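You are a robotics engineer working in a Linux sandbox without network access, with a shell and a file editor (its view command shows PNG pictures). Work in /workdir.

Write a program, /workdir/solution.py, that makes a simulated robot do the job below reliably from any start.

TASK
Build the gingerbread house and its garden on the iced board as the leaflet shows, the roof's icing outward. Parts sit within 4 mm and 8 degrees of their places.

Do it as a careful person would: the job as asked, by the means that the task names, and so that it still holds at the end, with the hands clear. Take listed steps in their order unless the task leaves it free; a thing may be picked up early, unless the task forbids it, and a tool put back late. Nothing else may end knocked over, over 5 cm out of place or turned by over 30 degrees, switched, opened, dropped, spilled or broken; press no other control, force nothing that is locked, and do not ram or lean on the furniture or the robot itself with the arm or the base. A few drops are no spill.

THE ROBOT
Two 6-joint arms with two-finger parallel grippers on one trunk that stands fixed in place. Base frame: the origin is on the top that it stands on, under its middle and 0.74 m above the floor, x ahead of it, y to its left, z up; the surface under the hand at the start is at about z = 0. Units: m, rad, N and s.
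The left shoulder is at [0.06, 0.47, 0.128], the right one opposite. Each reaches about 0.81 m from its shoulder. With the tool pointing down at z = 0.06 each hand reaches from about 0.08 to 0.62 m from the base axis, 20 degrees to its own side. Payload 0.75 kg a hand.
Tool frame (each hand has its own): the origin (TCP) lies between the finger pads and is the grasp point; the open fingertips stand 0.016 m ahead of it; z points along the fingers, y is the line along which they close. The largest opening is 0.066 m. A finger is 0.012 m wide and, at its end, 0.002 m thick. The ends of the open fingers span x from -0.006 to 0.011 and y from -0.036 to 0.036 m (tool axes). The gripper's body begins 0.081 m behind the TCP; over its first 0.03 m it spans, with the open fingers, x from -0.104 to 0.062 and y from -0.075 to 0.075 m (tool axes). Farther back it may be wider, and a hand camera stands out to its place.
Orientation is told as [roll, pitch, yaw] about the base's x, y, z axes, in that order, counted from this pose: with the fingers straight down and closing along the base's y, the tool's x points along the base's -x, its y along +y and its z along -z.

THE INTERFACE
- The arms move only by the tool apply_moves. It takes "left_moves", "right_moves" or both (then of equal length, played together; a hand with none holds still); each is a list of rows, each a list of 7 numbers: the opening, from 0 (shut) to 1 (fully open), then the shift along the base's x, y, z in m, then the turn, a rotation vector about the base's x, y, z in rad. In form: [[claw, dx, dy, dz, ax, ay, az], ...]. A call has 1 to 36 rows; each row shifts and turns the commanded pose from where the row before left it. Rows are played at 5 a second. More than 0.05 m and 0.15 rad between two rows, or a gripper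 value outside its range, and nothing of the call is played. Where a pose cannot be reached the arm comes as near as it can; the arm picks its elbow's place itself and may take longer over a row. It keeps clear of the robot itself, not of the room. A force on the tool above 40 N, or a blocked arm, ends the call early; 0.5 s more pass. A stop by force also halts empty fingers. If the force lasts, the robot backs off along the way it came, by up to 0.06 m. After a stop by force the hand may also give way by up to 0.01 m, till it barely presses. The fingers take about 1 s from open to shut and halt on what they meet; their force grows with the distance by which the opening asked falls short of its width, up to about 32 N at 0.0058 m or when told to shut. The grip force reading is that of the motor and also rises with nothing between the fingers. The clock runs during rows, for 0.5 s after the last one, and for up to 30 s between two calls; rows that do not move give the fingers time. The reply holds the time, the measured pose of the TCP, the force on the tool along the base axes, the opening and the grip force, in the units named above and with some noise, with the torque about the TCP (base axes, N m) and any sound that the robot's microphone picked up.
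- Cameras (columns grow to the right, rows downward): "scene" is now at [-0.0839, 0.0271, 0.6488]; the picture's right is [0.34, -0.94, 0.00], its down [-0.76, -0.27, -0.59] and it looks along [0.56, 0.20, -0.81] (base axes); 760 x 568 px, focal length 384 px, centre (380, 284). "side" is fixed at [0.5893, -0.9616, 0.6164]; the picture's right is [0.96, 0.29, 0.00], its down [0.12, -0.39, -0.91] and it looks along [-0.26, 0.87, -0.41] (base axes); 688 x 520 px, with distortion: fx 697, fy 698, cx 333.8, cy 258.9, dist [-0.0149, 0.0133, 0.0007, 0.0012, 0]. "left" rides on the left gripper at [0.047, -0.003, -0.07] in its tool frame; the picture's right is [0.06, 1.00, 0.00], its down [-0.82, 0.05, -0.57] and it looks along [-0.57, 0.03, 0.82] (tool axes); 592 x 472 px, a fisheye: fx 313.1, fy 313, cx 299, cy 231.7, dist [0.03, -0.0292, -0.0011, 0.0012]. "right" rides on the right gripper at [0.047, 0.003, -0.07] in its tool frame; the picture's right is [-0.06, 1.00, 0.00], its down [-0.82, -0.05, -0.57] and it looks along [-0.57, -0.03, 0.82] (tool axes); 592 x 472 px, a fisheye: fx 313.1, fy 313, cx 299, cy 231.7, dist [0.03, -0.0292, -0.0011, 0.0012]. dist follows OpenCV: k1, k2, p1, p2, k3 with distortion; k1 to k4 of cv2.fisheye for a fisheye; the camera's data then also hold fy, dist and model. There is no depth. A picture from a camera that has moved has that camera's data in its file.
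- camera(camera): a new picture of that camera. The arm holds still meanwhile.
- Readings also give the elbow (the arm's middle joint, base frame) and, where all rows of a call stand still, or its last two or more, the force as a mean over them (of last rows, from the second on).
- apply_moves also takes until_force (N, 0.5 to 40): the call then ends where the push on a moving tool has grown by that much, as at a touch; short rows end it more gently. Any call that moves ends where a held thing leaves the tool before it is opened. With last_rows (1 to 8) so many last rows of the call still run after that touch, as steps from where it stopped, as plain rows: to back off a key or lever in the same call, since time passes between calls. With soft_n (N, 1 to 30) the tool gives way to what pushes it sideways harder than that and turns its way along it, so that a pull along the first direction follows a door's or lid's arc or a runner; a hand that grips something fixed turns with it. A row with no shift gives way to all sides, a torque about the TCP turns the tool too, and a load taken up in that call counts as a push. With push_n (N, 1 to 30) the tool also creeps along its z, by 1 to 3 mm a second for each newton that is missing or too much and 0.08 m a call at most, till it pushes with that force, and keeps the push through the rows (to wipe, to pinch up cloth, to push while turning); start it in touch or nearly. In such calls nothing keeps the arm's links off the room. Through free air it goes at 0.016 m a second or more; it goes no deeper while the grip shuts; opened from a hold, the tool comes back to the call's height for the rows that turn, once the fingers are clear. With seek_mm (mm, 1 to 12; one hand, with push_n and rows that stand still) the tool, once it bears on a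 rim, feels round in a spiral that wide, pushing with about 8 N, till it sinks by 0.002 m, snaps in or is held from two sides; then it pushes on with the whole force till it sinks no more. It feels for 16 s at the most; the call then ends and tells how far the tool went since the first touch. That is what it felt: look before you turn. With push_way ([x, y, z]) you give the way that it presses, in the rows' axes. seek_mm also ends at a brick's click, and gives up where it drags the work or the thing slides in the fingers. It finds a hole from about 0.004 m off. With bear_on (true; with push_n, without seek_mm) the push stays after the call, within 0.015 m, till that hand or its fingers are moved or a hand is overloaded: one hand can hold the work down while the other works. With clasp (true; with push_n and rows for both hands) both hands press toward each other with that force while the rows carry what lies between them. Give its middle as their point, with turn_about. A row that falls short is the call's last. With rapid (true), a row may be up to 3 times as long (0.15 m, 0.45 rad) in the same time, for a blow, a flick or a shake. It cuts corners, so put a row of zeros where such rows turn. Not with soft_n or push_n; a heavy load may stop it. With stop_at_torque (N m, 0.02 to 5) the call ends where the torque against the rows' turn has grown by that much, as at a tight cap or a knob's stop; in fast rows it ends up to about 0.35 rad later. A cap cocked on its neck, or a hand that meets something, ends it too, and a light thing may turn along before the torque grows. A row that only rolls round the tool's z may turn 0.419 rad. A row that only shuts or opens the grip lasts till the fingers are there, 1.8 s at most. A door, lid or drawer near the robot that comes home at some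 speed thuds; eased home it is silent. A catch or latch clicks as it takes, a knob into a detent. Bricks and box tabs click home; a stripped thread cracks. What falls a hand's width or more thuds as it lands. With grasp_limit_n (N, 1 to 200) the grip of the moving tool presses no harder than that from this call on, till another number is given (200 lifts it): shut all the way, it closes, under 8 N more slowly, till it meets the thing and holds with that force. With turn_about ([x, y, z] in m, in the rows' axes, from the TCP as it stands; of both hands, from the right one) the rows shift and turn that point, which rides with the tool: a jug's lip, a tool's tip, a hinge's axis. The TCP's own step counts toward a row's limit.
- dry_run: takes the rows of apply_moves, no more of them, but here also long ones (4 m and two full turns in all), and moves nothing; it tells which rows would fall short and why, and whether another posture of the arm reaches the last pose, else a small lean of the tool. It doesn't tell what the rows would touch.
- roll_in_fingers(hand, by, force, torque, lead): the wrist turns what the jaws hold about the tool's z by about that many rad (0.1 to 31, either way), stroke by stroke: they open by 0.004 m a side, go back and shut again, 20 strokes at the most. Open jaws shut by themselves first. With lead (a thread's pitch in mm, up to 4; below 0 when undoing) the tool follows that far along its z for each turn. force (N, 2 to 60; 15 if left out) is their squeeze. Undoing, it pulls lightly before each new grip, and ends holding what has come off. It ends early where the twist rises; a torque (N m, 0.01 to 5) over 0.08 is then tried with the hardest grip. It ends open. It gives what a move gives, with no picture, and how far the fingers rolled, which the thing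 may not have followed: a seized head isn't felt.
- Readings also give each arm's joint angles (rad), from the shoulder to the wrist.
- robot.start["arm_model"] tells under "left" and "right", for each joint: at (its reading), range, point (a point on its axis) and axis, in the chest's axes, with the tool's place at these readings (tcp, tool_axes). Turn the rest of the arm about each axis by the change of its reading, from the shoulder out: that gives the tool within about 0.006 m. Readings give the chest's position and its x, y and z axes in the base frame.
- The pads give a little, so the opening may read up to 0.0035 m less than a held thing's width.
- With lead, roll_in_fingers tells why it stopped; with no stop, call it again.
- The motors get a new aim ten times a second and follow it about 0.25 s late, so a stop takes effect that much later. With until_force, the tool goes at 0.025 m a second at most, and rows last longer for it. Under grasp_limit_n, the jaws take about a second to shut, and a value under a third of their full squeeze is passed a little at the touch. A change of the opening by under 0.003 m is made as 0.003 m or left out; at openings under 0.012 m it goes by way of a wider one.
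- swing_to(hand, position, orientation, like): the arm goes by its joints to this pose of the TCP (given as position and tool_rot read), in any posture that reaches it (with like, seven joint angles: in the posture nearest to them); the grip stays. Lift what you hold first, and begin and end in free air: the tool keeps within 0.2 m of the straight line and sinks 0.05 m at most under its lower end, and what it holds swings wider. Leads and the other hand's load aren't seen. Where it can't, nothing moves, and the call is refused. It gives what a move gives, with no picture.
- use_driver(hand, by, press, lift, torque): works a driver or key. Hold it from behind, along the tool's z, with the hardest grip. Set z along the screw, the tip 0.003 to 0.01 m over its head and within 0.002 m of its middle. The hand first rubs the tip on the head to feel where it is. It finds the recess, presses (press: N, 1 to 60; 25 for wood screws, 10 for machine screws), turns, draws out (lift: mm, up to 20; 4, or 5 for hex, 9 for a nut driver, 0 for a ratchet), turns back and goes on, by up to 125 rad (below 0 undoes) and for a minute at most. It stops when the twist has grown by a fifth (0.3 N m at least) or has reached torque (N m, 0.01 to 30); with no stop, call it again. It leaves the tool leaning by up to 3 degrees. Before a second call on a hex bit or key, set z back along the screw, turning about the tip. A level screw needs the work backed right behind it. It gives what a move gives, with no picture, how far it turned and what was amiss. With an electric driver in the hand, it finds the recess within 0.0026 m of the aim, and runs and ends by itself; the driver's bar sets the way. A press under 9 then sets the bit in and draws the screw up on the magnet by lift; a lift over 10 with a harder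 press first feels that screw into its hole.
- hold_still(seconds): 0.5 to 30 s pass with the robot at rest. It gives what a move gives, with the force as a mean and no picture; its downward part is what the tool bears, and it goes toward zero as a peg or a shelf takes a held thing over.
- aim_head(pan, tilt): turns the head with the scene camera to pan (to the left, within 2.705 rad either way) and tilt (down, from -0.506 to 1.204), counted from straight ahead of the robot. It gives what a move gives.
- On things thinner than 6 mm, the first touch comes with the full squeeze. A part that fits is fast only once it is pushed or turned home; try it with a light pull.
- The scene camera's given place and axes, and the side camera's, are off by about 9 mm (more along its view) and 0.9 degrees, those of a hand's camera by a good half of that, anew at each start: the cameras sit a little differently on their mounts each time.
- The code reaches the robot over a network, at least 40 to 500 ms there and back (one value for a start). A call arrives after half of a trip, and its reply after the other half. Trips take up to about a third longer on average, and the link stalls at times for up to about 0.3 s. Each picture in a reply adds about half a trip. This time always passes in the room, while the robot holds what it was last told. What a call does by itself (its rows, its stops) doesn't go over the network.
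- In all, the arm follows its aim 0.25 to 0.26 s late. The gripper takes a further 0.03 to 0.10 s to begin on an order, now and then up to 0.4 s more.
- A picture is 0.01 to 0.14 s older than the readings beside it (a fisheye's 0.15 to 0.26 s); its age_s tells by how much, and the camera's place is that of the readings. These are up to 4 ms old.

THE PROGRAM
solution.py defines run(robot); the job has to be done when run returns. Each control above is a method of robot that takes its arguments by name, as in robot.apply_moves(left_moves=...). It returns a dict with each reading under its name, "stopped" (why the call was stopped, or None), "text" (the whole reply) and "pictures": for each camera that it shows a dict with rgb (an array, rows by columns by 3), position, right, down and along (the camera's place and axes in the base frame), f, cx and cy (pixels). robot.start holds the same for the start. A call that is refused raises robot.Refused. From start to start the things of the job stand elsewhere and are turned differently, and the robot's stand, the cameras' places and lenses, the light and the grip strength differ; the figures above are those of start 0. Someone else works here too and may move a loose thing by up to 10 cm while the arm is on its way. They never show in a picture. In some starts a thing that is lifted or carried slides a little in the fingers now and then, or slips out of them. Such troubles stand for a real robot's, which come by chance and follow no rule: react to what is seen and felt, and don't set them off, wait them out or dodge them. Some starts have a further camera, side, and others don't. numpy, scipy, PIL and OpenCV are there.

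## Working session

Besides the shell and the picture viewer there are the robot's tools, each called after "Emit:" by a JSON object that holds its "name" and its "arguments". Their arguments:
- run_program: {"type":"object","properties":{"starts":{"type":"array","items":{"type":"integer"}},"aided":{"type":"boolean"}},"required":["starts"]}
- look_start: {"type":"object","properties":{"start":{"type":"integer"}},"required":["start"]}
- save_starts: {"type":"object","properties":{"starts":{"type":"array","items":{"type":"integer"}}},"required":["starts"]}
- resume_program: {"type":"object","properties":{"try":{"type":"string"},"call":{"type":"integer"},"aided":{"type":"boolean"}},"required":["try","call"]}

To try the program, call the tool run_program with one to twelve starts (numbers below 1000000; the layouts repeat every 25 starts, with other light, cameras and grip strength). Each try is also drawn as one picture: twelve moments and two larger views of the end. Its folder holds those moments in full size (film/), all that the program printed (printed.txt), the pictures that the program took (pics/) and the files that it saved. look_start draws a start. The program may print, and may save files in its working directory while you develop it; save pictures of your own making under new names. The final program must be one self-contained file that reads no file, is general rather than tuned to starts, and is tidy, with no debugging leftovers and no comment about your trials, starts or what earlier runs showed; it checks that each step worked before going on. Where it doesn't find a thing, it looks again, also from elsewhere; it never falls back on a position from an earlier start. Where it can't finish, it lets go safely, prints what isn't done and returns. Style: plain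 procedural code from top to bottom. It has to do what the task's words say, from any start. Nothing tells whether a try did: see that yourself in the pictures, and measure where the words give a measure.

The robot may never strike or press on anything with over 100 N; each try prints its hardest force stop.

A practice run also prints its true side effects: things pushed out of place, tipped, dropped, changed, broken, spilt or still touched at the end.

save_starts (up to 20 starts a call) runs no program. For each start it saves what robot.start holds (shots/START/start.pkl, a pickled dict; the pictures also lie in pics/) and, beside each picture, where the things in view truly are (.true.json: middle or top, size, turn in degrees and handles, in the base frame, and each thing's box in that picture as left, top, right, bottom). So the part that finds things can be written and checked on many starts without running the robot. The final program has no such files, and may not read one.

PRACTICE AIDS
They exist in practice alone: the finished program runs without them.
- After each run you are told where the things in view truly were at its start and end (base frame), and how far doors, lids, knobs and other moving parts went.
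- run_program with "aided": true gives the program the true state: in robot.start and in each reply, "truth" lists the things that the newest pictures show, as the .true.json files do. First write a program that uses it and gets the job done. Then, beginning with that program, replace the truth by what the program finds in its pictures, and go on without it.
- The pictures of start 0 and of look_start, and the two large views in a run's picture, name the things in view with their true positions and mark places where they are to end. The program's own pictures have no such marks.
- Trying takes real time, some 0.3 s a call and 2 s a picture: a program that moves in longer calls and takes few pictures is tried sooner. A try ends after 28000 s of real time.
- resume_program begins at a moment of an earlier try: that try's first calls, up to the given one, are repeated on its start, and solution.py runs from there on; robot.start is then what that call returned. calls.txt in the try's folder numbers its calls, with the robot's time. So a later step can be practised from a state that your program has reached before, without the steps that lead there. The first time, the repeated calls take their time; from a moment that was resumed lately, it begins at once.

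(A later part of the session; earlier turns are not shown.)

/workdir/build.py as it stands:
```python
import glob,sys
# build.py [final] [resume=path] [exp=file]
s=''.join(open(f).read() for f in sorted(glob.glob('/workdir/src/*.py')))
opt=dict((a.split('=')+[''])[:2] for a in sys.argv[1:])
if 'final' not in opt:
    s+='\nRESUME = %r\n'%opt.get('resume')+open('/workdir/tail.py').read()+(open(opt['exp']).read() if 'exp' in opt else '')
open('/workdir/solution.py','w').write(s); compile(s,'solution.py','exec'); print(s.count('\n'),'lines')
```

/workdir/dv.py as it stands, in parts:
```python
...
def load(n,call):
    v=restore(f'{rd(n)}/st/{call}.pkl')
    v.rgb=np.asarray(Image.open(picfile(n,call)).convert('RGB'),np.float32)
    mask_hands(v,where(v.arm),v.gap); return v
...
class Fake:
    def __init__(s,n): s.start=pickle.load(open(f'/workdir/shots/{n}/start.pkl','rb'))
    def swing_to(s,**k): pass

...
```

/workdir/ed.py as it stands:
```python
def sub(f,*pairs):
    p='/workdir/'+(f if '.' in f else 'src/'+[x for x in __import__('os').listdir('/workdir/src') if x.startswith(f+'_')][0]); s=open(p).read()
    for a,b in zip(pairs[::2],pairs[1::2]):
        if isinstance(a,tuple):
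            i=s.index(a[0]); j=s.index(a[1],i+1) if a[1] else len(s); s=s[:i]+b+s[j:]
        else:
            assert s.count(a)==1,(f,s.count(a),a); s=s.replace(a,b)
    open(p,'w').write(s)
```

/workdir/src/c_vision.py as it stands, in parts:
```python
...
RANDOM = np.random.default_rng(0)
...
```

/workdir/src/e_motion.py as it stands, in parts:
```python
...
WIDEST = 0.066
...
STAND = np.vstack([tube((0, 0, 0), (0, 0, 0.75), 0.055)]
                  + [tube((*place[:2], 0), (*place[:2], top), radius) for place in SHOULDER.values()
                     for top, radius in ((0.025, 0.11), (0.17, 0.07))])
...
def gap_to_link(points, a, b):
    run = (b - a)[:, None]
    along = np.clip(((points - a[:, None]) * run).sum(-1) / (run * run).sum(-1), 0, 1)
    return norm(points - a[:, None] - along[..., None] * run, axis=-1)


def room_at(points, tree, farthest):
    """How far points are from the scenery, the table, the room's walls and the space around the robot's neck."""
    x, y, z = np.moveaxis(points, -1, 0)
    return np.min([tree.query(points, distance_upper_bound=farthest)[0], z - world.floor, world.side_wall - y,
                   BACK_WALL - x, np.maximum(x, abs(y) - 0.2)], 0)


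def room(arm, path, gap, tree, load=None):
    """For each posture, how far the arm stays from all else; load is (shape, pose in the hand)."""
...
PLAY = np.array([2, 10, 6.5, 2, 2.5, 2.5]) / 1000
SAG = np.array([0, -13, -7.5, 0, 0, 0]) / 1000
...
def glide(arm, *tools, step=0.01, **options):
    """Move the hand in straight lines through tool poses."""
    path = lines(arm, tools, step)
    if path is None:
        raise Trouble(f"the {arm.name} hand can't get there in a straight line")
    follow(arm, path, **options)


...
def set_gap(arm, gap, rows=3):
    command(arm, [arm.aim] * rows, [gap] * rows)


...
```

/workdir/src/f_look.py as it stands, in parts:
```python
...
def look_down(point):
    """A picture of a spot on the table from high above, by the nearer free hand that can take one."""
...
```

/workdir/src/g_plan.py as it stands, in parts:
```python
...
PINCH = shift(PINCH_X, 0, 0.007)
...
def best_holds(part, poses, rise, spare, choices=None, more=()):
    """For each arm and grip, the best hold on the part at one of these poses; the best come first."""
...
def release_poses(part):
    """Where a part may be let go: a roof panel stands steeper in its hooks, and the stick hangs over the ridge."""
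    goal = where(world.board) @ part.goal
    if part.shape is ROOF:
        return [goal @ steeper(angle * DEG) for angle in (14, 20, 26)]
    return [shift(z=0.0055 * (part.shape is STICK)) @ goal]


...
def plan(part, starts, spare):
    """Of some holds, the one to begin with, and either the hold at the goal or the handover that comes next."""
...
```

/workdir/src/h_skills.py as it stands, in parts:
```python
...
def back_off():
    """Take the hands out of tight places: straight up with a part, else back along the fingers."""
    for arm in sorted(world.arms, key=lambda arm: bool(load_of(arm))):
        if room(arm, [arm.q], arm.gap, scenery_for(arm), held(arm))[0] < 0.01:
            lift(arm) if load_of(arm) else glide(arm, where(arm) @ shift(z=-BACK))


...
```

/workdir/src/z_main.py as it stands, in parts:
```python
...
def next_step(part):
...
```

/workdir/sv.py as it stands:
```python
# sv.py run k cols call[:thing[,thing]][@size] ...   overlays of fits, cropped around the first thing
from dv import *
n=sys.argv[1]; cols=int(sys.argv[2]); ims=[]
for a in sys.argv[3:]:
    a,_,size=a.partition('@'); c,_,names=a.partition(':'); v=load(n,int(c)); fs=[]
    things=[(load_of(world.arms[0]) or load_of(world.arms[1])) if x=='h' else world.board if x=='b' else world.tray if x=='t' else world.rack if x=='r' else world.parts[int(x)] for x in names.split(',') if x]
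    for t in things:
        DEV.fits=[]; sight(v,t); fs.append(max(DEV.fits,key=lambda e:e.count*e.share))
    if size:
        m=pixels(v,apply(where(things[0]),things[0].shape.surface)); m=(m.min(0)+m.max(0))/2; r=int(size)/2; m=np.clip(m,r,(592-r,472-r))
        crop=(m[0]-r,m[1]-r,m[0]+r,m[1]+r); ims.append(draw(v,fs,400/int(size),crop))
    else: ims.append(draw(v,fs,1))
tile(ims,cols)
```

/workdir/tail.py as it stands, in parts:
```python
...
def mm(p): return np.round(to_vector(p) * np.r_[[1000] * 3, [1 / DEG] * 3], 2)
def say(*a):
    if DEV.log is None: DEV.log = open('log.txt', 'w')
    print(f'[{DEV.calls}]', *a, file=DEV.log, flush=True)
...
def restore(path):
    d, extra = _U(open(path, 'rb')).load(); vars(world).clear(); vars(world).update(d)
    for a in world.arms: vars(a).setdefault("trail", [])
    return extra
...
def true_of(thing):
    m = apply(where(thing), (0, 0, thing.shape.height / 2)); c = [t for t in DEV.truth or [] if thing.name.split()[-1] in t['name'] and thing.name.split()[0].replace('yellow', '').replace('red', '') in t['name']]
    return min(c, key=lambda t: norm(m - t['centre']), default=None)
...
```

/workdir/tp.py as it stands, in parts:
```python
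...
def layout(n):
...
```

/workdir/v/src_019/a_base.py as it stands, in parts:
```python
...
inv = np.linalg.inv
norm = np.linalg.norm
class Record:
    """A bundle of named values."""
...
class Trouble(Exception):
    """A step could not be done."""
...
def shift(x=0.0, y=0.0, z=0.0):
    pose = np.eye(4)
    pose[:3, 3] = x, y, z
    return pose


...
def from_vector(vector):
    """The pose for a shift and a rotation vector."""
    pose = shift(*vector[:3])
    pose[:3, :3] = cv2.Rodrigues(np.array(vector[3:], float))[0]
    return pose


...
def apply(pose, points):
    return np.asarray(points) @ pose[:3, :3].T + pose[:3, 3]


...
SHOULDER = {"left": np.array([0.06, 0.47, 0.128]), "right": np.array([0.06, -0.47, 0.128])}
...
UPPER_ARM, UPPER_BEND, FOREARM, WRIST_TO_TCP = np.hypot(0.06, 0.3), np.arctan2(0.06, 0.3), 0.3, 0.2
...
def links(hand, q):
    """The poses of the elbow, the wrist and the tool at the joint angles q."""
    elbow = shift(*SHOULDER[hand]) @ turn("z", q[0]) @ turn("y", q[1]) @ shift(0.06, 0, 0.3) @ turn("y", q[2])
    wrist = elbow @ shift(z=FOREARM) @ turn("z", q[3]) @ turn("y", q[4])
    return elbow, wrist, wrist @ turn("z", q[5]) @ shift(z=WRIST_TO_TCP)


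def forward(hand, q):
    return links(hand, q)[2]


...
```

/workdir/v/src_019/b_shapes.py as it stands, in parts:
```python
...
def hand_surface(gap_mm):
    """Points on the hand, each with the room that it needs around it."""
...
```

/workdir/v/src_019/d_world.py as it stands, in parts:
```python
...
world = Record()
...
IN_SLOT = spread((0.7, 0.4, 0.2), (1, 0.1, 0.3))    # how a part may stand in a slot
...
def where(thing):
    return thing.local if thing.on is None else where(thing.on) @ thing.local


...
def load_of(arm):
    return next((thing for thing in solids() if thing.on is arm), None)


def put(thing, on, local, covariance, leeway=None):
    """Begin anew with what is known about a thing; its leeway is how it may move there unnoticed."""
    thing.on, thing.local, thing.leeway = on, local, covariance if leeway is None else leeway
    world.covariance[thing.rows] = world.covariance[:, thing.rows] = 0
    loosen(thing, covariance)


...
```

```bash
cd /workdir && cat > tbody3.py <<'EOF'
from dv import *
np.set_printoptions(precision=0)
bad,good=pickle.load(open('body.pkl','rb'))
bad=bad+[('left',np.array([-1.67,-0.03,2.73,0.99,1.27,-2.65]))]
world.floor=0; world.side_wall=2
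tree=cKDTree(STAND); P,N=hand_surface(66)
def feat(h,q):
    e,w,t=links(h,q); p=apply(t,P); s=SHOULDER[h]; r=norm(p[:,:2]-s[:2],axis=1)
    up=gap_to_link(p[None],s[None],e[None,:3,3])[0]
    return room(Record(name=h),[q],.066,tree)[0],r,p[:,2],up
B=[feat(*x) for x in bad]; G=[feat(*x) for x in good]
def ok(f,R,H,U): return min(f[0],np.maximum(f[1]-R,f[2]-H).min(),f[3].min()-U)
say('now',sum(f[0]>.002 for f in B),sum(f[0]>.002 for f in G))
for R in (.095,.1,.105,.11,.115):
    say(R,[(H,U,int(sum(ok(f,R,H,U)>.002 for f in B)),int(sum(ok(f,R,H,U)>.002 for f in G))) for H in (.13,.15,.17,.19) for U in (.06,.08)])
EOF
python3 tbody3.py; cat tp.py
```

```text
[0] now 138 1949
[0] 0.095 [(0.13, 0.06, 62, 1814), (0.13, 0.08, 58, 1744), (0.15, 0.06, 56, 1771), (0.15, 0.08, 53, 1712), (0.17, 0.06, 54, 1727), (0.17, 0.08, 52, 1684), (0.19, 0.06, 51, 1657), (0.19, 0.08, 51, 1636)]
[0] 0.1 [(0.13, 0.06, 44, 1768), (0.13, 0.08, 40, 1700), (0.15, 0.06, 40, 1723), (0.15, 0.08, 37, 1666), (0.17, 0.06, 37, 1674), (0.17, 0.08, 36, 1638), (0.19, 0.06, 35, 1599), (0.19, 0.08, 35, 1580)]
[0] 0.105 [(0.13, 0.06, 21, 1720), (0.13, 0.08, 20, 1654), (0.15, 0.06, 19, 1668), (0.15, 0.08, 18, 1614), (0.17, 0.06, 17, 1610), (0.17, 0.08, 17, 1579), (0.19, 0.06, 16, 1532), (0.19, 0.08, 16, 1514)]
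[0] 0.11 [(0.13, 0.06, 6, 1668), (0.13, 0.08, 6, 1610), (0.15, 0.06, 4, 1618), (0.15, 0.08, 4, 1566), (0.17, 0.06, 3, 1544), (0.17, 0.08, 3, 1515), (0.19, 0.06, 3, 1468), (0.19, 0.08, 3, 1453)]
[0] 0.115 [(0.13, 0.06, 1, 1612), (0.13, 0.08, 1, 1555), (0.15, 0.06, 1, 1563), (0.15, 0.08, 1, 1516), (0.17, 0.06, 1, 1476), (0.17, 0.08, 1, 1450), (0.19, 0.06, 1, 1399), (0.19, 0.08, 1, 1387)]
from dv import *
import time
T=pickle.load(open('truth.pkl','rb'))
def layout(n):
    set_up(Fake(n)); world.floor=0; world.side_wall={6:.692,8:.692,11:.692,16:.746,12:.592}.get(n,.644)
    t=T[n]
    def g(name): return [shift(*x['centre'][:2])@turn('z',x['yaw']*DEG) for x in t if name in x['name']]
    put(world.board,None,g('board')[0],NUDGE); put(world.rack,None,g('door')[0]@shift(y=-.06),NUDGE); put(world.tray,None,g('stick')[0]@shift(y=.095),NUDGE)
    for p,x in zip(world.parts[-2:],[x for x in t if x['name']=='lollipop']):
        a=(x['yaw']-90)*DEG; way=unit(np.r_[np.cos(a),np.sin(a),.09])
        put(p,None,from_axes(UP,way,np.array(x['centre'])-.034*way),NUDGE)
    add_thing('leaflet',LEAFLET,None,shift(.49,.16)@turn('z',-np.pi/2)); add_thing('leaflet',LEAFLET,None,shift(.55,-.33)@turn('z',-np.pi/2))
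    for a in world.arms: note_joints(a,a.home)
if __name__=='__main__':
  for n in map(int,sys.argv[1:]):
    layout(n); out=[]; t0=time.time()
    for part in world.parts:
        if world.parts.index(part)<int(os.environ.get('FROM',0)): put(part,world.board,part.goal,IN_SLOT); continue
        try:
            starts=best_holds(part,[where(part)],.035,.08); s=''
            if not starts: starts=best_holds(part,[where(part)],.035,.02); s='~'
            while True:
                a,b,h=plan(part,starts,.12 if s in '~' else .02); s+=a.arm.name[0].upper()
                if b: s+=f'{a.cost:.0f}{b.cost:.0f}'; break
                starts=[Record(arm=a.arm.other,grip=Record(**{**vars(h.grip),'pose':h.grip.pose@PINCH@from_vector(RANDOM.normal(0,(.001,0,.001,0,.02,0)))@inv(PINCH)}),cost=0)]
                if len(s)>4: s+='loop'; break
        except Trouble as e: s='X%d/%d'%(len(starts),len(best_holds(part,release_poses(part),part.entry+.02,.12)))
        out.append(s); put(part,world.board,part.goal,IN_SLOT)
    print(n,mm(where(world.board))[[0,1,5]],' '.join(out),f'{time.time()-t0:.0f}s',flush=True)
```

```bash
cd /workdir && cat > e1.py <<'EOF'
from ed import sub
sub('e', '''    ahead = UPPER_ARM * np.sin(shoulder + UPPER_BEND) + FOREARM * np.sin(shoulder + elbow)
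    return np.min([own.min(1), (room_at(points, tree, 0.04) - needs).min(1), room_at(forearm, tree, 0.08).min(1) - 0.045,
                   world.side_wall - heel - 0.03, ahead - 0.08], 0).clip(max=0.03)
''', '''    ahead = UPPER_ARM * np.sin(shoulder + UPPER_BEND) + FOREARM * np.sin(shoulder + elbow)
    column = np.maximum(norm(points[..., :2] - SHOULDER[arm.name][:2], axis=-1) - 0.114, points[..., 2] - 0.13)
    return np.min([own.min(1), column.min(1), (room_at(points, tree, 0.04) - needs).min(1),
                   room_at(forearm, tree, 0.08).min(1) - 0.045, world.side_wall - heel - 0.03, ahead - 0.08],
                  0).clip(max=0.03)
''',
'''def take_readings(reply):
    for arm in world.arms:
''','''def take_readings(reply):
    world.reply = reply
    for arm in world.arms:
''',
'''def aim_at_reading(arm):
    arm.aim, arm.sent = arm.reading, forward(arm.name, arm.reading)
''','''def start_afresh(arm):
    """Command an arm to where it was last read, and forget what was learnt of its sag and play."""
    position, orientation, angles = (world.reply[f"{arm.name}_{key}"] for key in ("position", "tool_rot", "joint angles"))
    with suppress(world.robot.Refused):
        world.robot.swing_to(hand=arm.name, position=position, orientation=orientation, like=angles)
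    arm.aim, arm.sent, arm.sag, arm.play = arm.reading, forward(arm.name, arm.reading), SAG, PLAY
''',
'''        if reply["stopped"] or "out of reach" in reply["text"]:
            aim_at_reading(arm)
            raise Trouble(f"the {arm.name} arm was stopped: {reply['stopped'] or 'out of reach'}")
''','''        if "out of reach" in reply["text"]:
            arm.refused.append(arm.q)
        elif not reply["stopped"]:
            continue
        start_afresh(arm)
        raise Trouble(f"the {arm.name} arm was stopped: {reply['stopped'] or 'out of reach'}")
''',
'''    if abs(miss).max() > 0.2:
        aim_at_reading(arm)
''','''    miss[3::2] -= (miss[3] - miss[5]) / 2 * np.cos(arm.q[4]) ** 2 * np.array([1, -1])     # opposite rolls cancel
    if abs(miss).max() > 0.2:
        start_afresh(arm)
''',
'''        arm.sag = arm.sag + miss * np.where(turned, 0.75, 1)
''','''        arm.sag = np.clip(arm.sag + miss * np.where(turned, 0.75, 1), SAG - 0.035, SAG + 0.035)
''')
sub('g','''    if clear < 0.02 * spare:
        return None
''','''    if clear < 0.02 * spare or any(norm(q - refused) < 0.2 for q, refused in product(path, arm.refused)):
        return None
''')
sub('z','''    world.robot.swing_to(hand=hand, position=start[hand + "_position"], orientation=start[hand + "_tool_rot"],
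                         like=start[hand + "_joint angles"])
''','',
'''reading=reading, offsets=np.zeros(6),
                    sag=SAG, play=PLAY, sides=np.zeros(6), gap=start[hand + "_finger_gap"], opening=WIDEST,
                    mount=mount, lens=lens, home=home, trail=[])''','''reading=reading, offsets=np.zeros(6), sides=np.zeros(6),
                    gap=start[hand + "_finger_gap"], opening=WIDEST, mount=mount, lens=lens, home=home,
                    trail=[], refused=[])''',
'    aim_at_reading(arm)\n','    start_afresh(arm)\n',
'''vars(world).update(robot=robot, things=[], parts=[], covariance=np.zeros((0, 0)), floor=0.17, side_wall=0.595)''',
'''vars(world).update(robot=robot, reply=robot.start, things=[], parts=[], covariance=np.zeros((0, 0)),
                       floor=0.17, side_wall=0.595)''')
EOF
python3 e1.py && sed -i 's/vars(a).setdefault("trail", \[\])/vars(a).setdefault("trail", []); vars(a).setdefault("refused", [])/' tail.py && sed -i 's/    def swing_to(s,\*\*k): pass/    def swing_to(s,**k): pass\n    Refused=KeyError/' dv.py && (timeout 560 python3 tp.py 0 1 2 3 4 5 6 7 8 9 10 11 12 > tp_a.txt & timeout 560 python3 tp.py 13 14 15 16 17 18 19 20 21 22 23 24 > tp_b.txt; wait; cat tp_a.txt tp_b.txt)
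```

```text
0 [227. 148.  93.] L00 L00 L00 L00 L00 L00 L21 R10 L22 R01 L22 L11 L11 L21 RL00 31s
1 [327. 157. -88.] L00 L00 L00 L00 L00 L00 L21 L11 R11 L01 R11 L01 R11 RL00 RL00 34s
2 [289. 166. -89.] L00 L00 L00 L00 L00 L00 L21 L11 R11 L11 R11 L01 R11 R22 RL01 31s
3 [333. 166. -89.] L00 L00 L00 L00 L00 L00 L21 L11 R11 L11 R12 L11 R11 L21 L42 29s
4 [261. 147. -19.] L11 L00 L00 L00 L00 L00 L21 L11 RLRL01 L11 R11 L01 RL01 L32 LR01 41s
5 [303. 161. -86.] L00 L00 L00 L00 L00 L00 L32 L11 R10 L01 R11 L11 R11 RL00 RL00 32s
6 [ 241.  242. -179.] L00 L00 L00 L00 L00 L00 L21 L10 RLRL01 L01 L12 L01 RLRL08 L32 RL00 57s
7 [271. 187. 169.] L21 L00 L00 L00 L00 L00 L22 L11 RLRL01 L01 R11 L11 L12 L32 L22 30s
8 [345. 188. -92.] L00 L00 L00 L00 L00 L00 L11 L11 R11 L01 L12 L01 L11 R21 L22 27s
9 [330. 137. -90.] L00 L00 L00 L00 L00 L00 L21 L11 R10 L11 R11 L01 R11 L22 RL00 33s
10 [302. 170.  12.] L21 L00 L00 L00 L00 L00 L21 L11 RLRL01 L11 RL02 L11 L11 R32 RL00 40s
11 [300. 208.   5.] L21 L00 L00 L00 L00 L00 L11 L11 L11 L01 L11 L01 L11 R22 R21 27s
12 [255. 132.  -7.] L00 L00 L00 L00 L00 L00 L22 L11 RLRLRloop R11 R12 R01 RL01 ~LR01 LR01 51s
13 [173. 163.  93.] L11 L00 L00 L00 L00 L00 L21 R10 RLRL01 R01 L11 R11 L11 RL00 L21 38s
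14 [313. 172. -88.] L00 L00 L00 L00 L00 L00 L21 L11 R11 L12 R12 L11 R11 X0/50 RL00 52s
15 [338. 135. -89.] L00 L00 L00 L00 L00 L00 L21 L11 R10 L11 R11 L01 R11 R21 RL00 32s
16 [292. 243. -86.] L00 L00 L00 L00 L00 L00 L11 L11 L11 L01 L01 L01 R12 LR01 RL00 32s
17 [292. 142. -88.] L00 L00 L00 L00 L00 L00 L21 L11 R10 L01 R01 L01 R11 ~LR00 RL00 41s
18 [253. 166. -23.] L10 L00 L00 L00 L00 L00 L11 L11 L11 L11 R12 L01 L11 RL00 RL00 32s
19 [359. 143. -88.] L11 L00 L00 L00 L00 L00 L21 L11 R11 L12 R11 L11 R11 R32 RL01 29s
20 [249. 161. 170.] L10 L00 L00 L00 L00 L00 R21 L11 RLRL01 L11 R11 L01 L11 LRL00 RL01 37s
21 [283. 221. -90.] L20 L00 L00 L00 L00 L00 L11 L11 R11 L11 L12 L01 L11 R21 LRL00 34s
22 [342. 205.  86.] L11 L00 L00 L00 L00 L00 L11 L10 L11 L01 L11 L01 L11 RL00 R23 37s
23 [193. 172.  90.] L00 L00 L00 L00 L00 L00 L11 R10 L11 L01 L11 L01 L11 RL00 L21 35s
24 [266. 199. -87.] L11 L00 L00 L00 L00 L00 L11 L11 R11 L01 L12 L01 L11 LR00 L33 40s
```

```bash
cd /workdir && cat > tp3.py <<'EOF'
from tp import *
n,k=map(int,sys.argv[1:3]); layout(n)
for p in world.parts[:k]: put(p,world.board,p.goal,IN_SLOT)
part=world.parts[k]
for sp in (.12,.048,.02):
    E=best_holds(part,release_poses(part),part.entry+.02,sp); say(sp,len(E),[(e.arm.name[0],mm(e.grip.pose@PINCH).round().tolist()) for e in E[:5]])
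for rep in range(3):
    starts=best_holds(part,[where(part)],.035,.08); s=''
    while len(s)<8:
        a,b,h=plan(part,starts,.1 if not s else .02); s+=a.arm.name[0].upper(); say('  ',s,mm(a.grip.pose@PINCH).round())
        if b: break
        starts=[Record(arm=a.arm.other,grip=Record(**{**vars(h.grip),'pose':h.grip.pose@PINCH@from_vector(RANDOM.normal(0,(.001,0,.001,0,.02,0)))@inv(PINCH)}),cost=0)]
EOF
python3 tp3.py 12 8
```

```text
[0] 0.12 42 [('l', [1.0, 0.0, 32.0, -0.0, -165.0, -0.0]), ('l', [-1.0, 0.0, 32.0, 178.0, 0.0, 23.0]), ('l', [-1.0, 0.0, 32.0, 0.0, 165.0, 0.0]), ('l', [1.0, 0.0, 32.0, -178.0, -0.0, 23.0]), ('l', [-12.0, 0.0, 38.0, 180.0, 0.0, 0.0])]
[0] 0.048 46 [('l', [1.0, 0.0, 32.0, -0.0, -165.0, -0.0]), ('l', [-1.0, 0.0, 32.0, 178.0, 0.0, 23.0]), ('l', [-1.0, 0.0, 32.0, 0.0, 165.0, 0.0]), ('l', [1.0, 0.0, 32.0, -178.0, -0.0, 23.0]), ('l', [-12.0, 0.0, 38.0, 180.0, 0.0, 0.0])]
[0] 0.02 46 [('l', [1.0, 0.0, 32.0, -0.0, -165.0, -0.0]), ('l', [-1.0, 0.0, 32.0, 178.0, 0.0, 23.0]), ('l', [-1.0, 0.0, 32.0, 0.0, 165.0, 0.0]), ('l', [1.0, 0.0, 32.0, -178.0, -0.0, 23.0]), ('l', [-12.0, 0.0, 38.0, 180.0, 0.0, 0.0])]
[0]    R [  6.   0.  32. 180.   0.   0.]
[0]    RL [   9.    0.    9.   -0. -105.   -0.]
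[0]    RLR [-12.  -0.  31. 167.   0.  68.]
[0]    RLRL [-10.   0.  36.   0. 151.   0.]
[0]    R [  6.   0.  32. 180.   0.   0.]
[0]    RL [   9.    0.   13.   -0. -104.   -0.]
[0]    RLR [  12.    0.   16.   -0. -149.   -0.]
[0]    RLRL [-11.   0.  37.   0. 151.   0.]
[0]    R [  6.   0.  32. 180.   0.   0.]
[0]    RL [   6.    0.   12.   -0. -105.   -0.]
[0]    RLR [-11.   0.  31. 166.   0.  71.]
[0]    RLRL [  13.   -0.   28. -173.   -0.   48.]
```

```bash
cd /workdir && cat > exp5.py <<'EOF'
def build(): pass
def experiment():
    rng=np.random.default_rng(int(world.robot.start['left_position'][0]*1e4)); H=[0]
    def dropper(arm):
        glide(arm,shift(z=H[0])@where(arm),step=.008); set_gap(arm,load_of(arm).grip.gap+.004,4); raise KeyError
    globals()['lift']=dropper
    for k in [int(rng.integers(2)),3,6,int(rng.integers(7,9)),int(rng.integers(11,13))]:
        part=world.parts[k]; H[0]=float(rng.choice([.03,.05,.075,.075])); before=where(part); src=part.on,part.local
        try: next_step(part)
        except KeyError: pass
        except Trouble as t: say('TROUBLE',t); back_off(); continue
        arm=part.on; put(part,*src,IN_SLOT); glide(arm,where(arm)@shift(z=-.04))
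        v=look_down(before[:3,3]); t=true_of(part)
        say('DROP',v.call,part.name,H[0],t and (apply(inv(before),t['centre'])*1000,t['centre'],t['tilt']))
EOF
python3 build.py exp=exp5.py
```

```text
2189 lines
```

Emit:
{"name": "run_program", "arguments": {"starts": [1,2,3,5,8,9], "aided": true}}

```text
start 1: the program ran to its end; ended at 315 s after 117 calls; force stops 0; side effects: none; picture: runs/026_start1/film.png
truly, at the start (base frame, m): iced house board middle [0.327, 0.157, 0.008], turned -88.0 degrees; gingerbread side wall middle [0.238, 0.461, 0.048], turned -101.0 degrees; gingerbread roof panel middle [0.317, 0.446, 0.05], turned -101.0 degrees; gingerbread door gable middle [0.395, 0.431, 0.07], turned -101.0 degrees; lower tree half middle [0.231, -0.088, 0.042], turned -87.0 degrees; pointed tree half middle [0.276, -0.085, 0.051], turned -87.0 degrees; gingerbread side wall middle [0.278, 0.454, 0.048], turned -101.0 degrees; gingerbread roof panel middle [0.356, 0.439, 0.05], turned -101.0 degrees; gingerbread window gable middle [0.435, 0.424, 0.07], turned -101.0 degrees; lower tree half middle [0.235, -0.171, 0.042], turned -87.0 degrees; pointed tree half middle [0.28, -0.169, 0.051], turned -87.0 degrees; gingerbread man middle [0.186, -0.088, 0.047], turned -87.0 degrees; gingerbread fence middle [0.19, -0.168, 0.034], turned -87.0 degrees; lollipop middle [0.452, 0.044, 0.009], turned -146.0 degrees; lollipop middle [0.186, -0.248, 0.009], turned -173.0 degrees; striped candy stick middle [0.138, -0.134, 0.03], turned -87.0 degrees
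truly, at the end (base frame, m): iced house board middle [0.327, 0.157, 0.008], turned -88.0 degrees; gingerbread side wall middle [0.238, 0.461, 0.048], turned -101.0 degrees; gingerbread roof panel middle [0.323, 0.445, 0.05], turned -101.0 degrees; gingerbread door gable middle [0.386, 0.433, 0.069], turned -101.0 degrees; lower tree half middle [0.231, -0.087, 0.042], turned -88.0 degrees; pointed tree half middle [0.276, -0.085, 0.051], turned -87.0 degrees; gingerbread side wall middle [0.299, 0.448, 0.049], turned -101.0 degrees; gingerbread roof panel middle [0.356, 0.439, 0.05], turned -101.0 degrees; gingerbread window gable middle [0.415, 0.427, 0.071], turned -101.0 degrees; lower tree half middle [0.235, -0.171, 0.042], turned -87.0 degrees; pointed tree half middle [0.28, -0.169, 0.051], turned -87.0 degrees; gingerbread man middle [0.186, -0.088, 0.047], turned -87.0 degrees; gingerbread fence middle [0.207, -0.166, 0.023], turned -87.0 degrees; lollipop middle [0.452, 0.044, 0.009], turned -146.0 degrees; lollipop middle [0.186, -0.248, 0.009], turned -173.0 degrees; striped candy stick middle [0.138, -0.134, 0.03], turned -87.0 degrees
Not done: side wall, side wall, door gable, window gable, roof panel, roof panel, candy stick, lower tree half, lower tree half, pointed tree half, pointed tree half, gingerbread man, fence, yellow lollipop, red lollipop
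calls 117 real 294 cpu 55 sim 314.7

start 2: the program ran to its end; ended at 301 s after 111 calls; force stops 0; side effects: none; picture: runs/026_start2/film.png
truly, at the start (base frame, m): iced house board middle [0.289, 0.166, 0.008], turned -89.0 degrees; gingerbread side wall middle [0.256, 0.419, 0.048], turned -84.0 degrees; gingerbread roof panel middle [0.335, 0.428, 0.05], turned -84.0 degrees; gingerbread door gable middle [0.415, 0.436, 0.07], turned -84.0 degrees; lower tree half middle [0.319, -0.075, 0.042], turned -90.0 degrees; pointed tree half middle [0.364, -0.075, 0.051], turned -90.0 degrees; gingerbread side wall middle [0.295, 0.423, 0.048], turned -84.0 degrees; gingerbread roof panel middle [0.375, 0.432, 0.05], turned -84.0 degrees; gingerbread window gable middle [0.454, 0.441, 0.07], turned -84.0 degrees; lower tree half middle [0.319, -0.159, 0.042], turned -90.0 degrees; pointed tree half middle [0.364, -0.159, 0.051], turned -90.0 degrees; gingerbread man middle [0.274, -0.073, 0.047], turned -90.0 degrees; gingerbread fence middle [0.274, -0.153, 0.034], turned -90.0 degrees; lollipop middle [0.15, -0.108, 0.009], turned 97.0 degrees; lollipop middle [0.429, -0.025, 0.009], turned -106.0 degrees; striped candy stick middle [0.224, -0.117, 0.03], turned -90.0 degrees
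truly, at the end (base frame, m): iced house board middle [0.289, 0.166, 0.008], turned -89.0 degrees; gingerbread side wall middle [0.273, 0.422, 0.051], turned -84.0 degrees; gingerbread roof panel middle [0.335, 0.428, 0.05], turned -84.0 degrees; gingerbread door gable middle [0.415, 0.436, 0.07], turned -84.0 degrees; lower tree half middle [0.297, -0.044, 0.023], turned -157.0 degrees; pointed tree half middle [0.363, -0.076, 0.051], turned -90.0 degrees; gingerbread side wall middle [0.301, 0.424, 0.048], turned -84.0 degrees; gingerbread roof panel middle [0.375, 0.432, 0.05], turned -84.0 degrees; gingerbread window gable middle [0.513, 0.448, 0.015], turned -84.0 degrees; lower tree half middle [0.318, -0.16, 0.042], turned -90.0 degrees; pointed tree half middle [0.363, -0.16, 0.051], turned -90.0 degrees; gingerbread man middle [0.264, -0.075, 0.047], turned -90.0 degrees; gingerbread fence middle [0.273, -0.154, 0.034], turned -90.0 degrees; lollipop middle [0.15, -0.108, 0.009], turned 97.0 degrees; lollipop middle [0.429, -0.025, 0.009], turned -106.0 degrees; striped candy stick middle [0.223, -0.116, 0.03], turned -90.0 degrees
Not done: side wall, side wall, door gable, window gable, roof panel, roof panel, candy stick, lower tree half, lower tree half, pointed tree half, pointed tree half, gingerbread man, fence, yellow lollipop, red lollipop
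calls 111 real 290 cpu 63 sim 300.8

start 3: the program ran to its end; ended at 314 s after 120 calls; force stops 0; side effects: none; picture: runs/026_start3/film.png
truly, at the start (base frame, m): iced house board middle [0.333, 0.166, 0.008], turned -89.0 degrees; gingerbread side wall middle [0.265, 0.458, 0.048], turned -97.0 degrees; gingerbread roof panel middle [0.344, 0.448, 0.05], turned -97.0 degrees; gingerbread door gable middle [0.424, 0.439, 0.07], turned -97.0 degrees; lower tree half middle [0.34, -0.104, 0.042], turned -86.0 degrees; pointed tree half middle [0.385, -0.1, 0.051], turned -86.0 degrees; gingerbread side wall middle [0.305, 0.453, 0.048], turned -97.0 degrees; gingerbread roof panel middle [0.384, 0.444, 0.05], turned -97.0 degrees; gingerbread window gable middle [0.464, 0.434, 0.07], turned -97.0 degrees; lower tree half middle [0.346, -0.187, 0.042], turned -86.0 degrees; pointed tree half middle [0.391, -0.184, 0.051], turned -86.0 degrees; gingerbread man middle [0.295, -0.105, 0.047], turned -86.0 degrees; gingerbread fence middle [0.301, -0.185, 0.034], turned -86.0 degrees; lollipop middle [0.179, 0.163, 0.009], turned -114.0 degrees; lollipop middle [0.4, 0.002, 0.009], turned -43.0 degrees; striped candy stick middle [0.248, -0.152, 0.03], turned -86.0 degrees
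truly, at the end (base frame, m): iced house board middle [0.333, 0.166, 0.008], turned -89.0 degrees; gingerbread side wall middle [0.265, 0.458, 0.048], turned -97.0 degrees; gingerbread roof panel middle [0.344, 0.448, 0.05], turned -97.0 degrees; gingerbread door gable middle [0.424, 0.439, 0.07], turned -97.0 degrees; lower tree half middle [0.348, -0.105, 0.041], turned -86.0 degrees; pointed tree half middle [0.386, -0.101, 0.051], turned -86.0 degrees; gingerbread side wall middle [0.305, 0.453, 0.048], turned -97.0 degrees; gingerbread roof panel middle [0.384, 0.444, 0.05], turned -97.0 degrees; gingerbread window gable middle [0.464, 0.432, 0.07], turned -97.0 degrees; lower tree half middle [0.347, -0.187, 0.042], turned -86.0 degrees; pointed tree half middle [0.391, -0.184, 0.051], turned -86.0 degrees; gingerbread man middle [0.291, -0.04, 0.025], turned 86.0 degrees; gingerbread fence middle [0.301, -0.185, 0.034], turned -86.0 degrees; lollipop middle [0.179, 0.163, 0.009], turned -114.0 degrees; lollipop middle [0.4, 0.002, 0.009], turned -43.0 degrees; striped candy stick middle [0.236, -0.153, 0.029], turned -68.0 degrees
Not done: side wall, side wall, door gable, window gable, roof panel, roof panel, candy stick, lower tree half, lower tree half, pointed tree half, pointed tree half, gingerbread man, fence, yellow lollipop, red lollipop
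calls 120 real 290 cpu 56 sim 313.3

start 5: the program ran to its end; ended at 359 s after 120 calls; force stops 0; side effects: none; picture: runs/026_start5/film.png
truly, at the start (base frame, m): iced house board middle [0.303, 0.161, 0.008], turned -86.0 degrees; gingerbread side wall middle [0.236, 0.464, 0.048], turned -93.0 degrees; gingerbread roof panel middle [0.316, 0.46, 0.05], turned -93.0 degrees; gingerbread door gable middle [0.396, 0.457, 0.07], turned -93.0 degrees; lower tree half middle [0.291, -0.119, 0.042], turned -68.0 degrees; pointed tree half middle [0.332, -0.102, 0.051], turned -68.0 degrees; gingerbread side wall middle [0.276, 0.462, 0.048], turned -93.0 degrees; gingerbread roof panel middle [0.356, 0.458, 0.05], turned -93.0 degrees; gingerbread window gable middle [0.436, 0.455, 0.07], turned -93.0 degrees; lower tree half middle [0.323, -0.197, 0.042], turned -68.0 degrees; pointed tree half middle [0.365, -0.18, 0.051], turned -68.0 degrees; gingerbread man middle [0.248, -0.135, 0.047], turned -68.0 degrees; gingerbread fence middle [0.279, -0.209, 0.034], turned -68.0 degrees; lollipop middle [0.457, -0.188, 0.009], turned 12.0 degrees; lollipop middle [0.437, 0.042, 0.009], turned 144.0 degrees; striped candy stick middle [0.219, -0.195, 0.03], turned -68.0 degrees
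truly, at the end (base frame, m): iced house board middle [0.303, 0.161, 0.008], turned -86.0 degrees; gingerbread side wall middle [0.236, 0.464, 0.048], turned -93.0 degrees; gingerbread roof panel middle [0.322, 0.46, 0.05], turned -93.0 degrees; gingerbread door gable middle [0.396, 0.457, 0.07], turned -93.0 degrees; lower tree half middle [0.289, -0.12, 0.042], turned -69.0 degrees; pointed tree half middle [0.341, -0.099, 0.05], turned -68.0 degrees; gingerbread side wall middle [0.297, 0.463, 0.05], turned -93.0 degrees; gingerbread roof panel middle [0.356, 0.458, 0.05], turned -93.0 degrees; gingerbread window gable middle [0.496, 0.452, 0.015], turned -93.0 degrees; lower tree half middle [0.325, -0.143, 0.023], turned 41.0 degrees; pointed tree half middle [0.365, -0.182, 0.051], turned -68.0 degrees; gingerbread man middle [0.212, -0.149, 0.035], turned -67.0 degrees; gingerbread fence middle [0.278, -0.209, 0.034], turned -68.0 degrees; lollipop middle [0.457, -0.188, 0.009], turned 12.0 degrees; lollipop middle [0.437, 0.042, 0.009], turned 144.0 degrees; striped candy stick middle [0.221, -0.202, 0.03], turned -67.0 degrees
Not done: side wall, side wall, door gable, window gable, roof panel, roof panel, candy stick, lower tree half, lower tree half, pointed tree half, pointed tree half, gingerbread man, fence, yellow lollipop, red lollipop
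calls 120 real 317 cpu 59 sim 358.3

start 8: the program ran to its end; ended at 390 s after 130 calls; force stops 0; side effects: none; picture: runs/026_start8/film.png
truly, at the start (base frame, m): iced house board middle [0.345, 0.188, 0.008], turned -92.0 degrees; gingerbread side wall middle [0.233, 0.514, 0.048], turned -112.0 degrees; gingerbread roof panel middle [0.307, 0.483, 0.05], turned -112.0 degrees; gingerbread door gable middle [0.381, 0.453, 0.07], turned -112.0 degrees; lower tree half middle [0.311, -0.032, 0.042], turned -90.0 degrees; pointed tree half middle [0.356, -0.031, 0.051], turned -90.0 degrees; gingerbread side wall middle [0.27, 0.499, 0.048], turned -112.0 degrees; gingerbread roof panel middle [0.344, 0.468, 0.05], turned -112.0 degrees; gingerbread window gable middle [0.418, 0.438, 0.07], turned -112.0 degrees; lower tree half middle [0.311, -0.116, 0.042], turned -90.0 degrees; pointed tree half middle [0.356, -0.115, 0.051], turned -90.0 degrees; gingerbread man middle [0.266, -0.03, 0.047], turned -90.0 degrees; gingerbread fence middle [0.266, -0.11, 0.034], turned -90.0 degrees; lollipop middle [0.486, -0.12, 0.009], turned -10.0 degrees; lollipop middle [0.138, -0.027, 0.009], turned -18.0 degrees; striped candy stick middle [0.216, -0.074, 0.03], turned -90.0 degrees
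truly, at the end (base frame, m): iced house board middle [0.345, 0.188, 0.008], turned -92.0 degrees; gingerbread side wall middle [0.232, 0.512, 0.048], turned -112.0 degrees; gingerbread roof panel middle [0.307, 0.483, 0.05], turned -112.0 degrees; gingerbread door gable middle [0.381, 0.453, 0.07], turned -112.0 degrees; lower tree half middle [0.311, -0.032, 0.042], turned -90.0 degrees; pointed tree half middle [0.356, -0.031, 0.051], turned -90.0 degrees; gingerbread side wall middle [0.27, 0.499, 0.048], turned -112.0 degrees; gingerbread roof panel middle [0.344, 0.468, 0.05], turned -112.0 degrees; gingerbread window gable middle [0.419, 0.437, 0.07], turned -113.0 degrees; lower tree half middle [0.334, -0.116, 0.032], turned -90.0 degrees; pointed tree half middle [0.366, -0.115, 0.05], turned -90.0 degrees; gingerbread man middle [0.266, -0.031, 0.047], turned -90.0 degrees; gingerbread fence middle [0.266, -0.11, 0.034], turned -90.0 degrees; lollipop middle [0.486, -0.12, 0.009], turned -10.0 degrees; lollipop middle [0.138, -0.027, 0.009], turned -18.0 degrees; striped candy stick middle [0.216, -0.075, 0.03], turned -90.0 degrees
Not done: side wall, side wall, door gable, window gable, roof panel, roof panel, candy stick, lower tree half, lower tree half, pointed tree half, pointed tree half, gingerbread man, fence, yellow lollipop, red lollipop
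calls 130 real 338 cpu 62 sim 389.5

start 9: the program ran to its end; ended at 325 s after 133 calls; force stops 0; side effects: none; picture: runs/026_start9/film.png
truly, at the start (base frame, m): iced house board middle [0.33, 0.137, 0.008], turned -90.0 degrees; gingerbread side wall middle [0.234, 0.452, 0.048], turned -114.0 degrees; gingerbread roof panel middle [0.307, 0.42, 0.05], turned -114.0 degrees; gingerbread door gable middle [0.38, 0.387, 0.07], turned -114.0 degrees; lower tree half middle [0.33, -0.063, 0.042], turned -90.0 degrees; pointed tree half middle [0.375, -0.063, 0.051], turned -90.0 degrees; gingerbread side wall middle [0.27, 0.436, 0.048], turned -114.0 degrees; gingerbread roof panel middle [0.343, 0.404, 0.05], turned -114.0 degrees; gingerbread window gable middle [0.417, 0.371, 0.07], turned -114.0 degrees; lower tree half middle [0.33, -0.147, 0.042], turned -90.0 degrees; pointed tree half middle [0.375, -0.147, 0.051], turned -92.0 degrees; gingerbread man middle [0.285, -0.061, 0.047], turned -90.0 degrees; gingerbread fence middle [0.285, -0.141, 0.034], turned -90.0 degrees; lollipop middle [0.185, 0.057, 0.009], turned 170.0 degrees; lollipop middle [0.386, -0.199, 0.02], turned 178.0 degrees; striped candy stick middle [0.235, -0.105, 0.03], turned -90.0 degrees
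truly, at the end (base frame, m): iced house board middle [0.33, 0.137, 0.008], turned -90.0 degrees; gingerbread side wall middle [0.227, 0.456, 0.048], turned -114.0 degrees; gingerbread roof panel middle [0.307, 0.42, 0.05], turned -114.0 degrees; gingerbread door gable middle [0.38, 0.387, 0.07], turned -114.0 degrees; lower tree half middle [0.341, -0.063, 0.04], turned -90.0 degrees; pointed tree half middle [0.376, -0.063, 0.051], turned -90.0 degrees; gingerbread side wall middle [0.27, 0.436, 0.048], turned -114.0 degrees; gingerbread roof panel middle [0.344, 0.404, 0.05], turned -114.0 degrees; gingerbread window gable middle [0.418, 0.373, 0.07], turned -113.0 degrees; lower tree half middle [0.331, -0.147, 0.042], turned -90.0 degrees; pointed tree half middle [0.375, -0.147, 0.051], turned -92.0 degrees; gingerbread man middle [0.255, -0.033, 0.022], turned -124.0 degrees; gingerbread fence middle [0.286, -0.141, 0.034], turned -90.0 degrees; lollipop middle [0.185, 0.057, 0.009], turned 170.0 degrees; lollipop middle [0.386, -0.199, 0.02], turned 178.0 degrees; striped candy stick middle [0.229, -0.103, 0.033], turned -81.0 degrees
Not done: side wall, side wall, door gable, window gable, roof panel, roof panel, candy stick, lower tree half, lower tree half, pointed tree half, pointed tree half, gingerbread man, fence, yellow lollipop, red lollipop
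calls 133 real 302 cpu 61 sim 324.5
```

```bash
cd /workdir && grep -h "DROP\|TROUBLE\|REPLY\|Error" runs/026_*/log.txt | sed -E 's/array//; s/ +/ /g' | cut -c1-150
```

```text
[57] DROP 57 side wall 0.075 (([ 4.8, 21.1, 41.1]), [0.298, 0.448, 0.049], 36)
[70] DROP 70 window gable 0.075 (([ 2.9, -19.7, 63. ]), [0.415, 0.427, 0.071], 21)
[85] DROP 85 candy stick 0.075 (([ 0.5, -1.3, 61.4]), [0.138, -0.134, 0.03], 0)
[103] DROP 103 lower tree half 0.03 (([ 1.2, -0.9, 29. ]), [0.231, -0.087, 0.042], 0)
[117] DROP 117 fence 0.05 (([ 0.1, 15.3, 9.9]), [0.207, -0.166, 0.023], 90)
[58] DROP 58 side wall 0.03 (([ 1. , 21.4, 42.9]), [0.273, 0.422, 0.051], 28)
[72] DROP 72 window gable 0.05 (([ 1.4, 62.8, 6.6]), [0.513, 0.448, 0.015], 101)
[85] DROP 85 candy stick 0.03 (([ 0.1, 2.5, 59.6]), [0.223, -0.116, 0.03], 0)
[103] DROP 103 lower tree half 0.075 (([-30.4, -18.4, 10.4]), [0.297, -0.044, 0.023], 90)
[111] TROUBLE it isn't where it was
[59] DROP 59 side wall 0.05 (([ 0.5, -5.2, 40.1]), [0.265, 0.458, 0.048], 0)
[75] DROP 75 window gable 0.075 (([ 0.8, -4.7, 62.2]), [0.464, 0.432, 0.07], 0)
[88] DROP 88 candy stick 0.05 (([ 1.5, -12.9, 58.8]), [0.236, -0.153, 0.029], 121)
[103] DROP 103 lower tree half 0.05 (([-0.1, 6.5, 28. ]), [0.348, -0.105, 0.041], 17)
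[120] DROP 120 gingerbread man 0.075 (([-66.2, -1.5, 12. ]), [0.291, -0.04, 0.025], 126)
[61] DROP 61 side wall 0.075 (([-2.3, 29. , 41.7]), [0.297, 0.463, 0.05], 34)
[75] DROP 75 window gable 0.075 (([ 2.5, 68.2, 6.6]), [0.496, 0.452, 0.015], 101)
[89] DROP 89 candy stick 0.075 (([-0.1, -1.3, 65.4]), [0.221, -0.202, 0.03], 0)
[103] DROP 103 lower tree half 0.075 (([-49.7, 22.6, 10.7]), [0.325, -0.143, 0.023], 91)
[120] DROP 120 gingerbread man 0.075 (([ -2.5, -37.9, 22.6]), [0.212, -0.149, 0.035], 70)
[66] DROP 66 side wall 0.075 (([ 4.4, -5.9, 40. ]), [0.232, 0.512, 0.048], 0)
[79] DROP 79 window gable 0.05 (([ 0.2, -4.2, 62. ]), [0.419, 0.437, 0.07], 0)
[97] DROP 97 candy stick 0.075 (([ 0.2, 0.8, 59.9]), [0.216, -0.075, 0.03], 0)
[115] DROP 115 lower tree half 0.05 (([-1.9, 23.9, 19.4]), [0.334, -0.116, 0.032], 64)
[130] DROP 130 gingerbread man 0.05 (([-0.1, 0.4, 34.3]), [0.266, -0.031, 0.047], 0)
[74] DROP 74 side wall 0.03 (([ 0.1, -8.1, 39.9]), [0.227, 0.456, 0.048], 14)
[88] DROP 88 window gable 0.05 (([-0.6, -0.1, 61.9]), [0.418, 0.373, 0.07], 0)
[101] DROP 101 candy stick 0.075 (([-3.1, -5.7, 57.8]), [0.231, -0.103, 0.033], 23)
[118] DROP 118 lower tree half 0.075 (([-0.1, 9.5, 27.6]), [0.341, -0.063, 0.04], 24)
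[133] DROP 133 gingerbread man 0.075 (([-27.6, -31.4, 9.5]), [0.255, -0.033, 0.022], 90)
```

```bash
cd /workdir && python3 - <<'EOF'
import pickle,numpy as np,sys
from dv import *
M=pickle.load(open('runs/023_start1205/moves.pkl','rb'))
say([(m[0],m[7]) for m in M if 267<m[0]<272])
EOF
python3 sv.py 026_start1 3 57 70 117 && cp v/a.png v/b.png && python3 sv.py 026_start5 3 75 103 120 && python3 -c "
import cv2,numpy as np
cv2.imwrite('/workdir/v/a.png',np.vstack([cv2.imread('/workdir/v/b.png'),cv2.imread('/workdir/v/a.png')]))"
```

```text
[0] [(268, 0.0106), (269, 0.0), (270, 0.0), (271, 0.0)]
```

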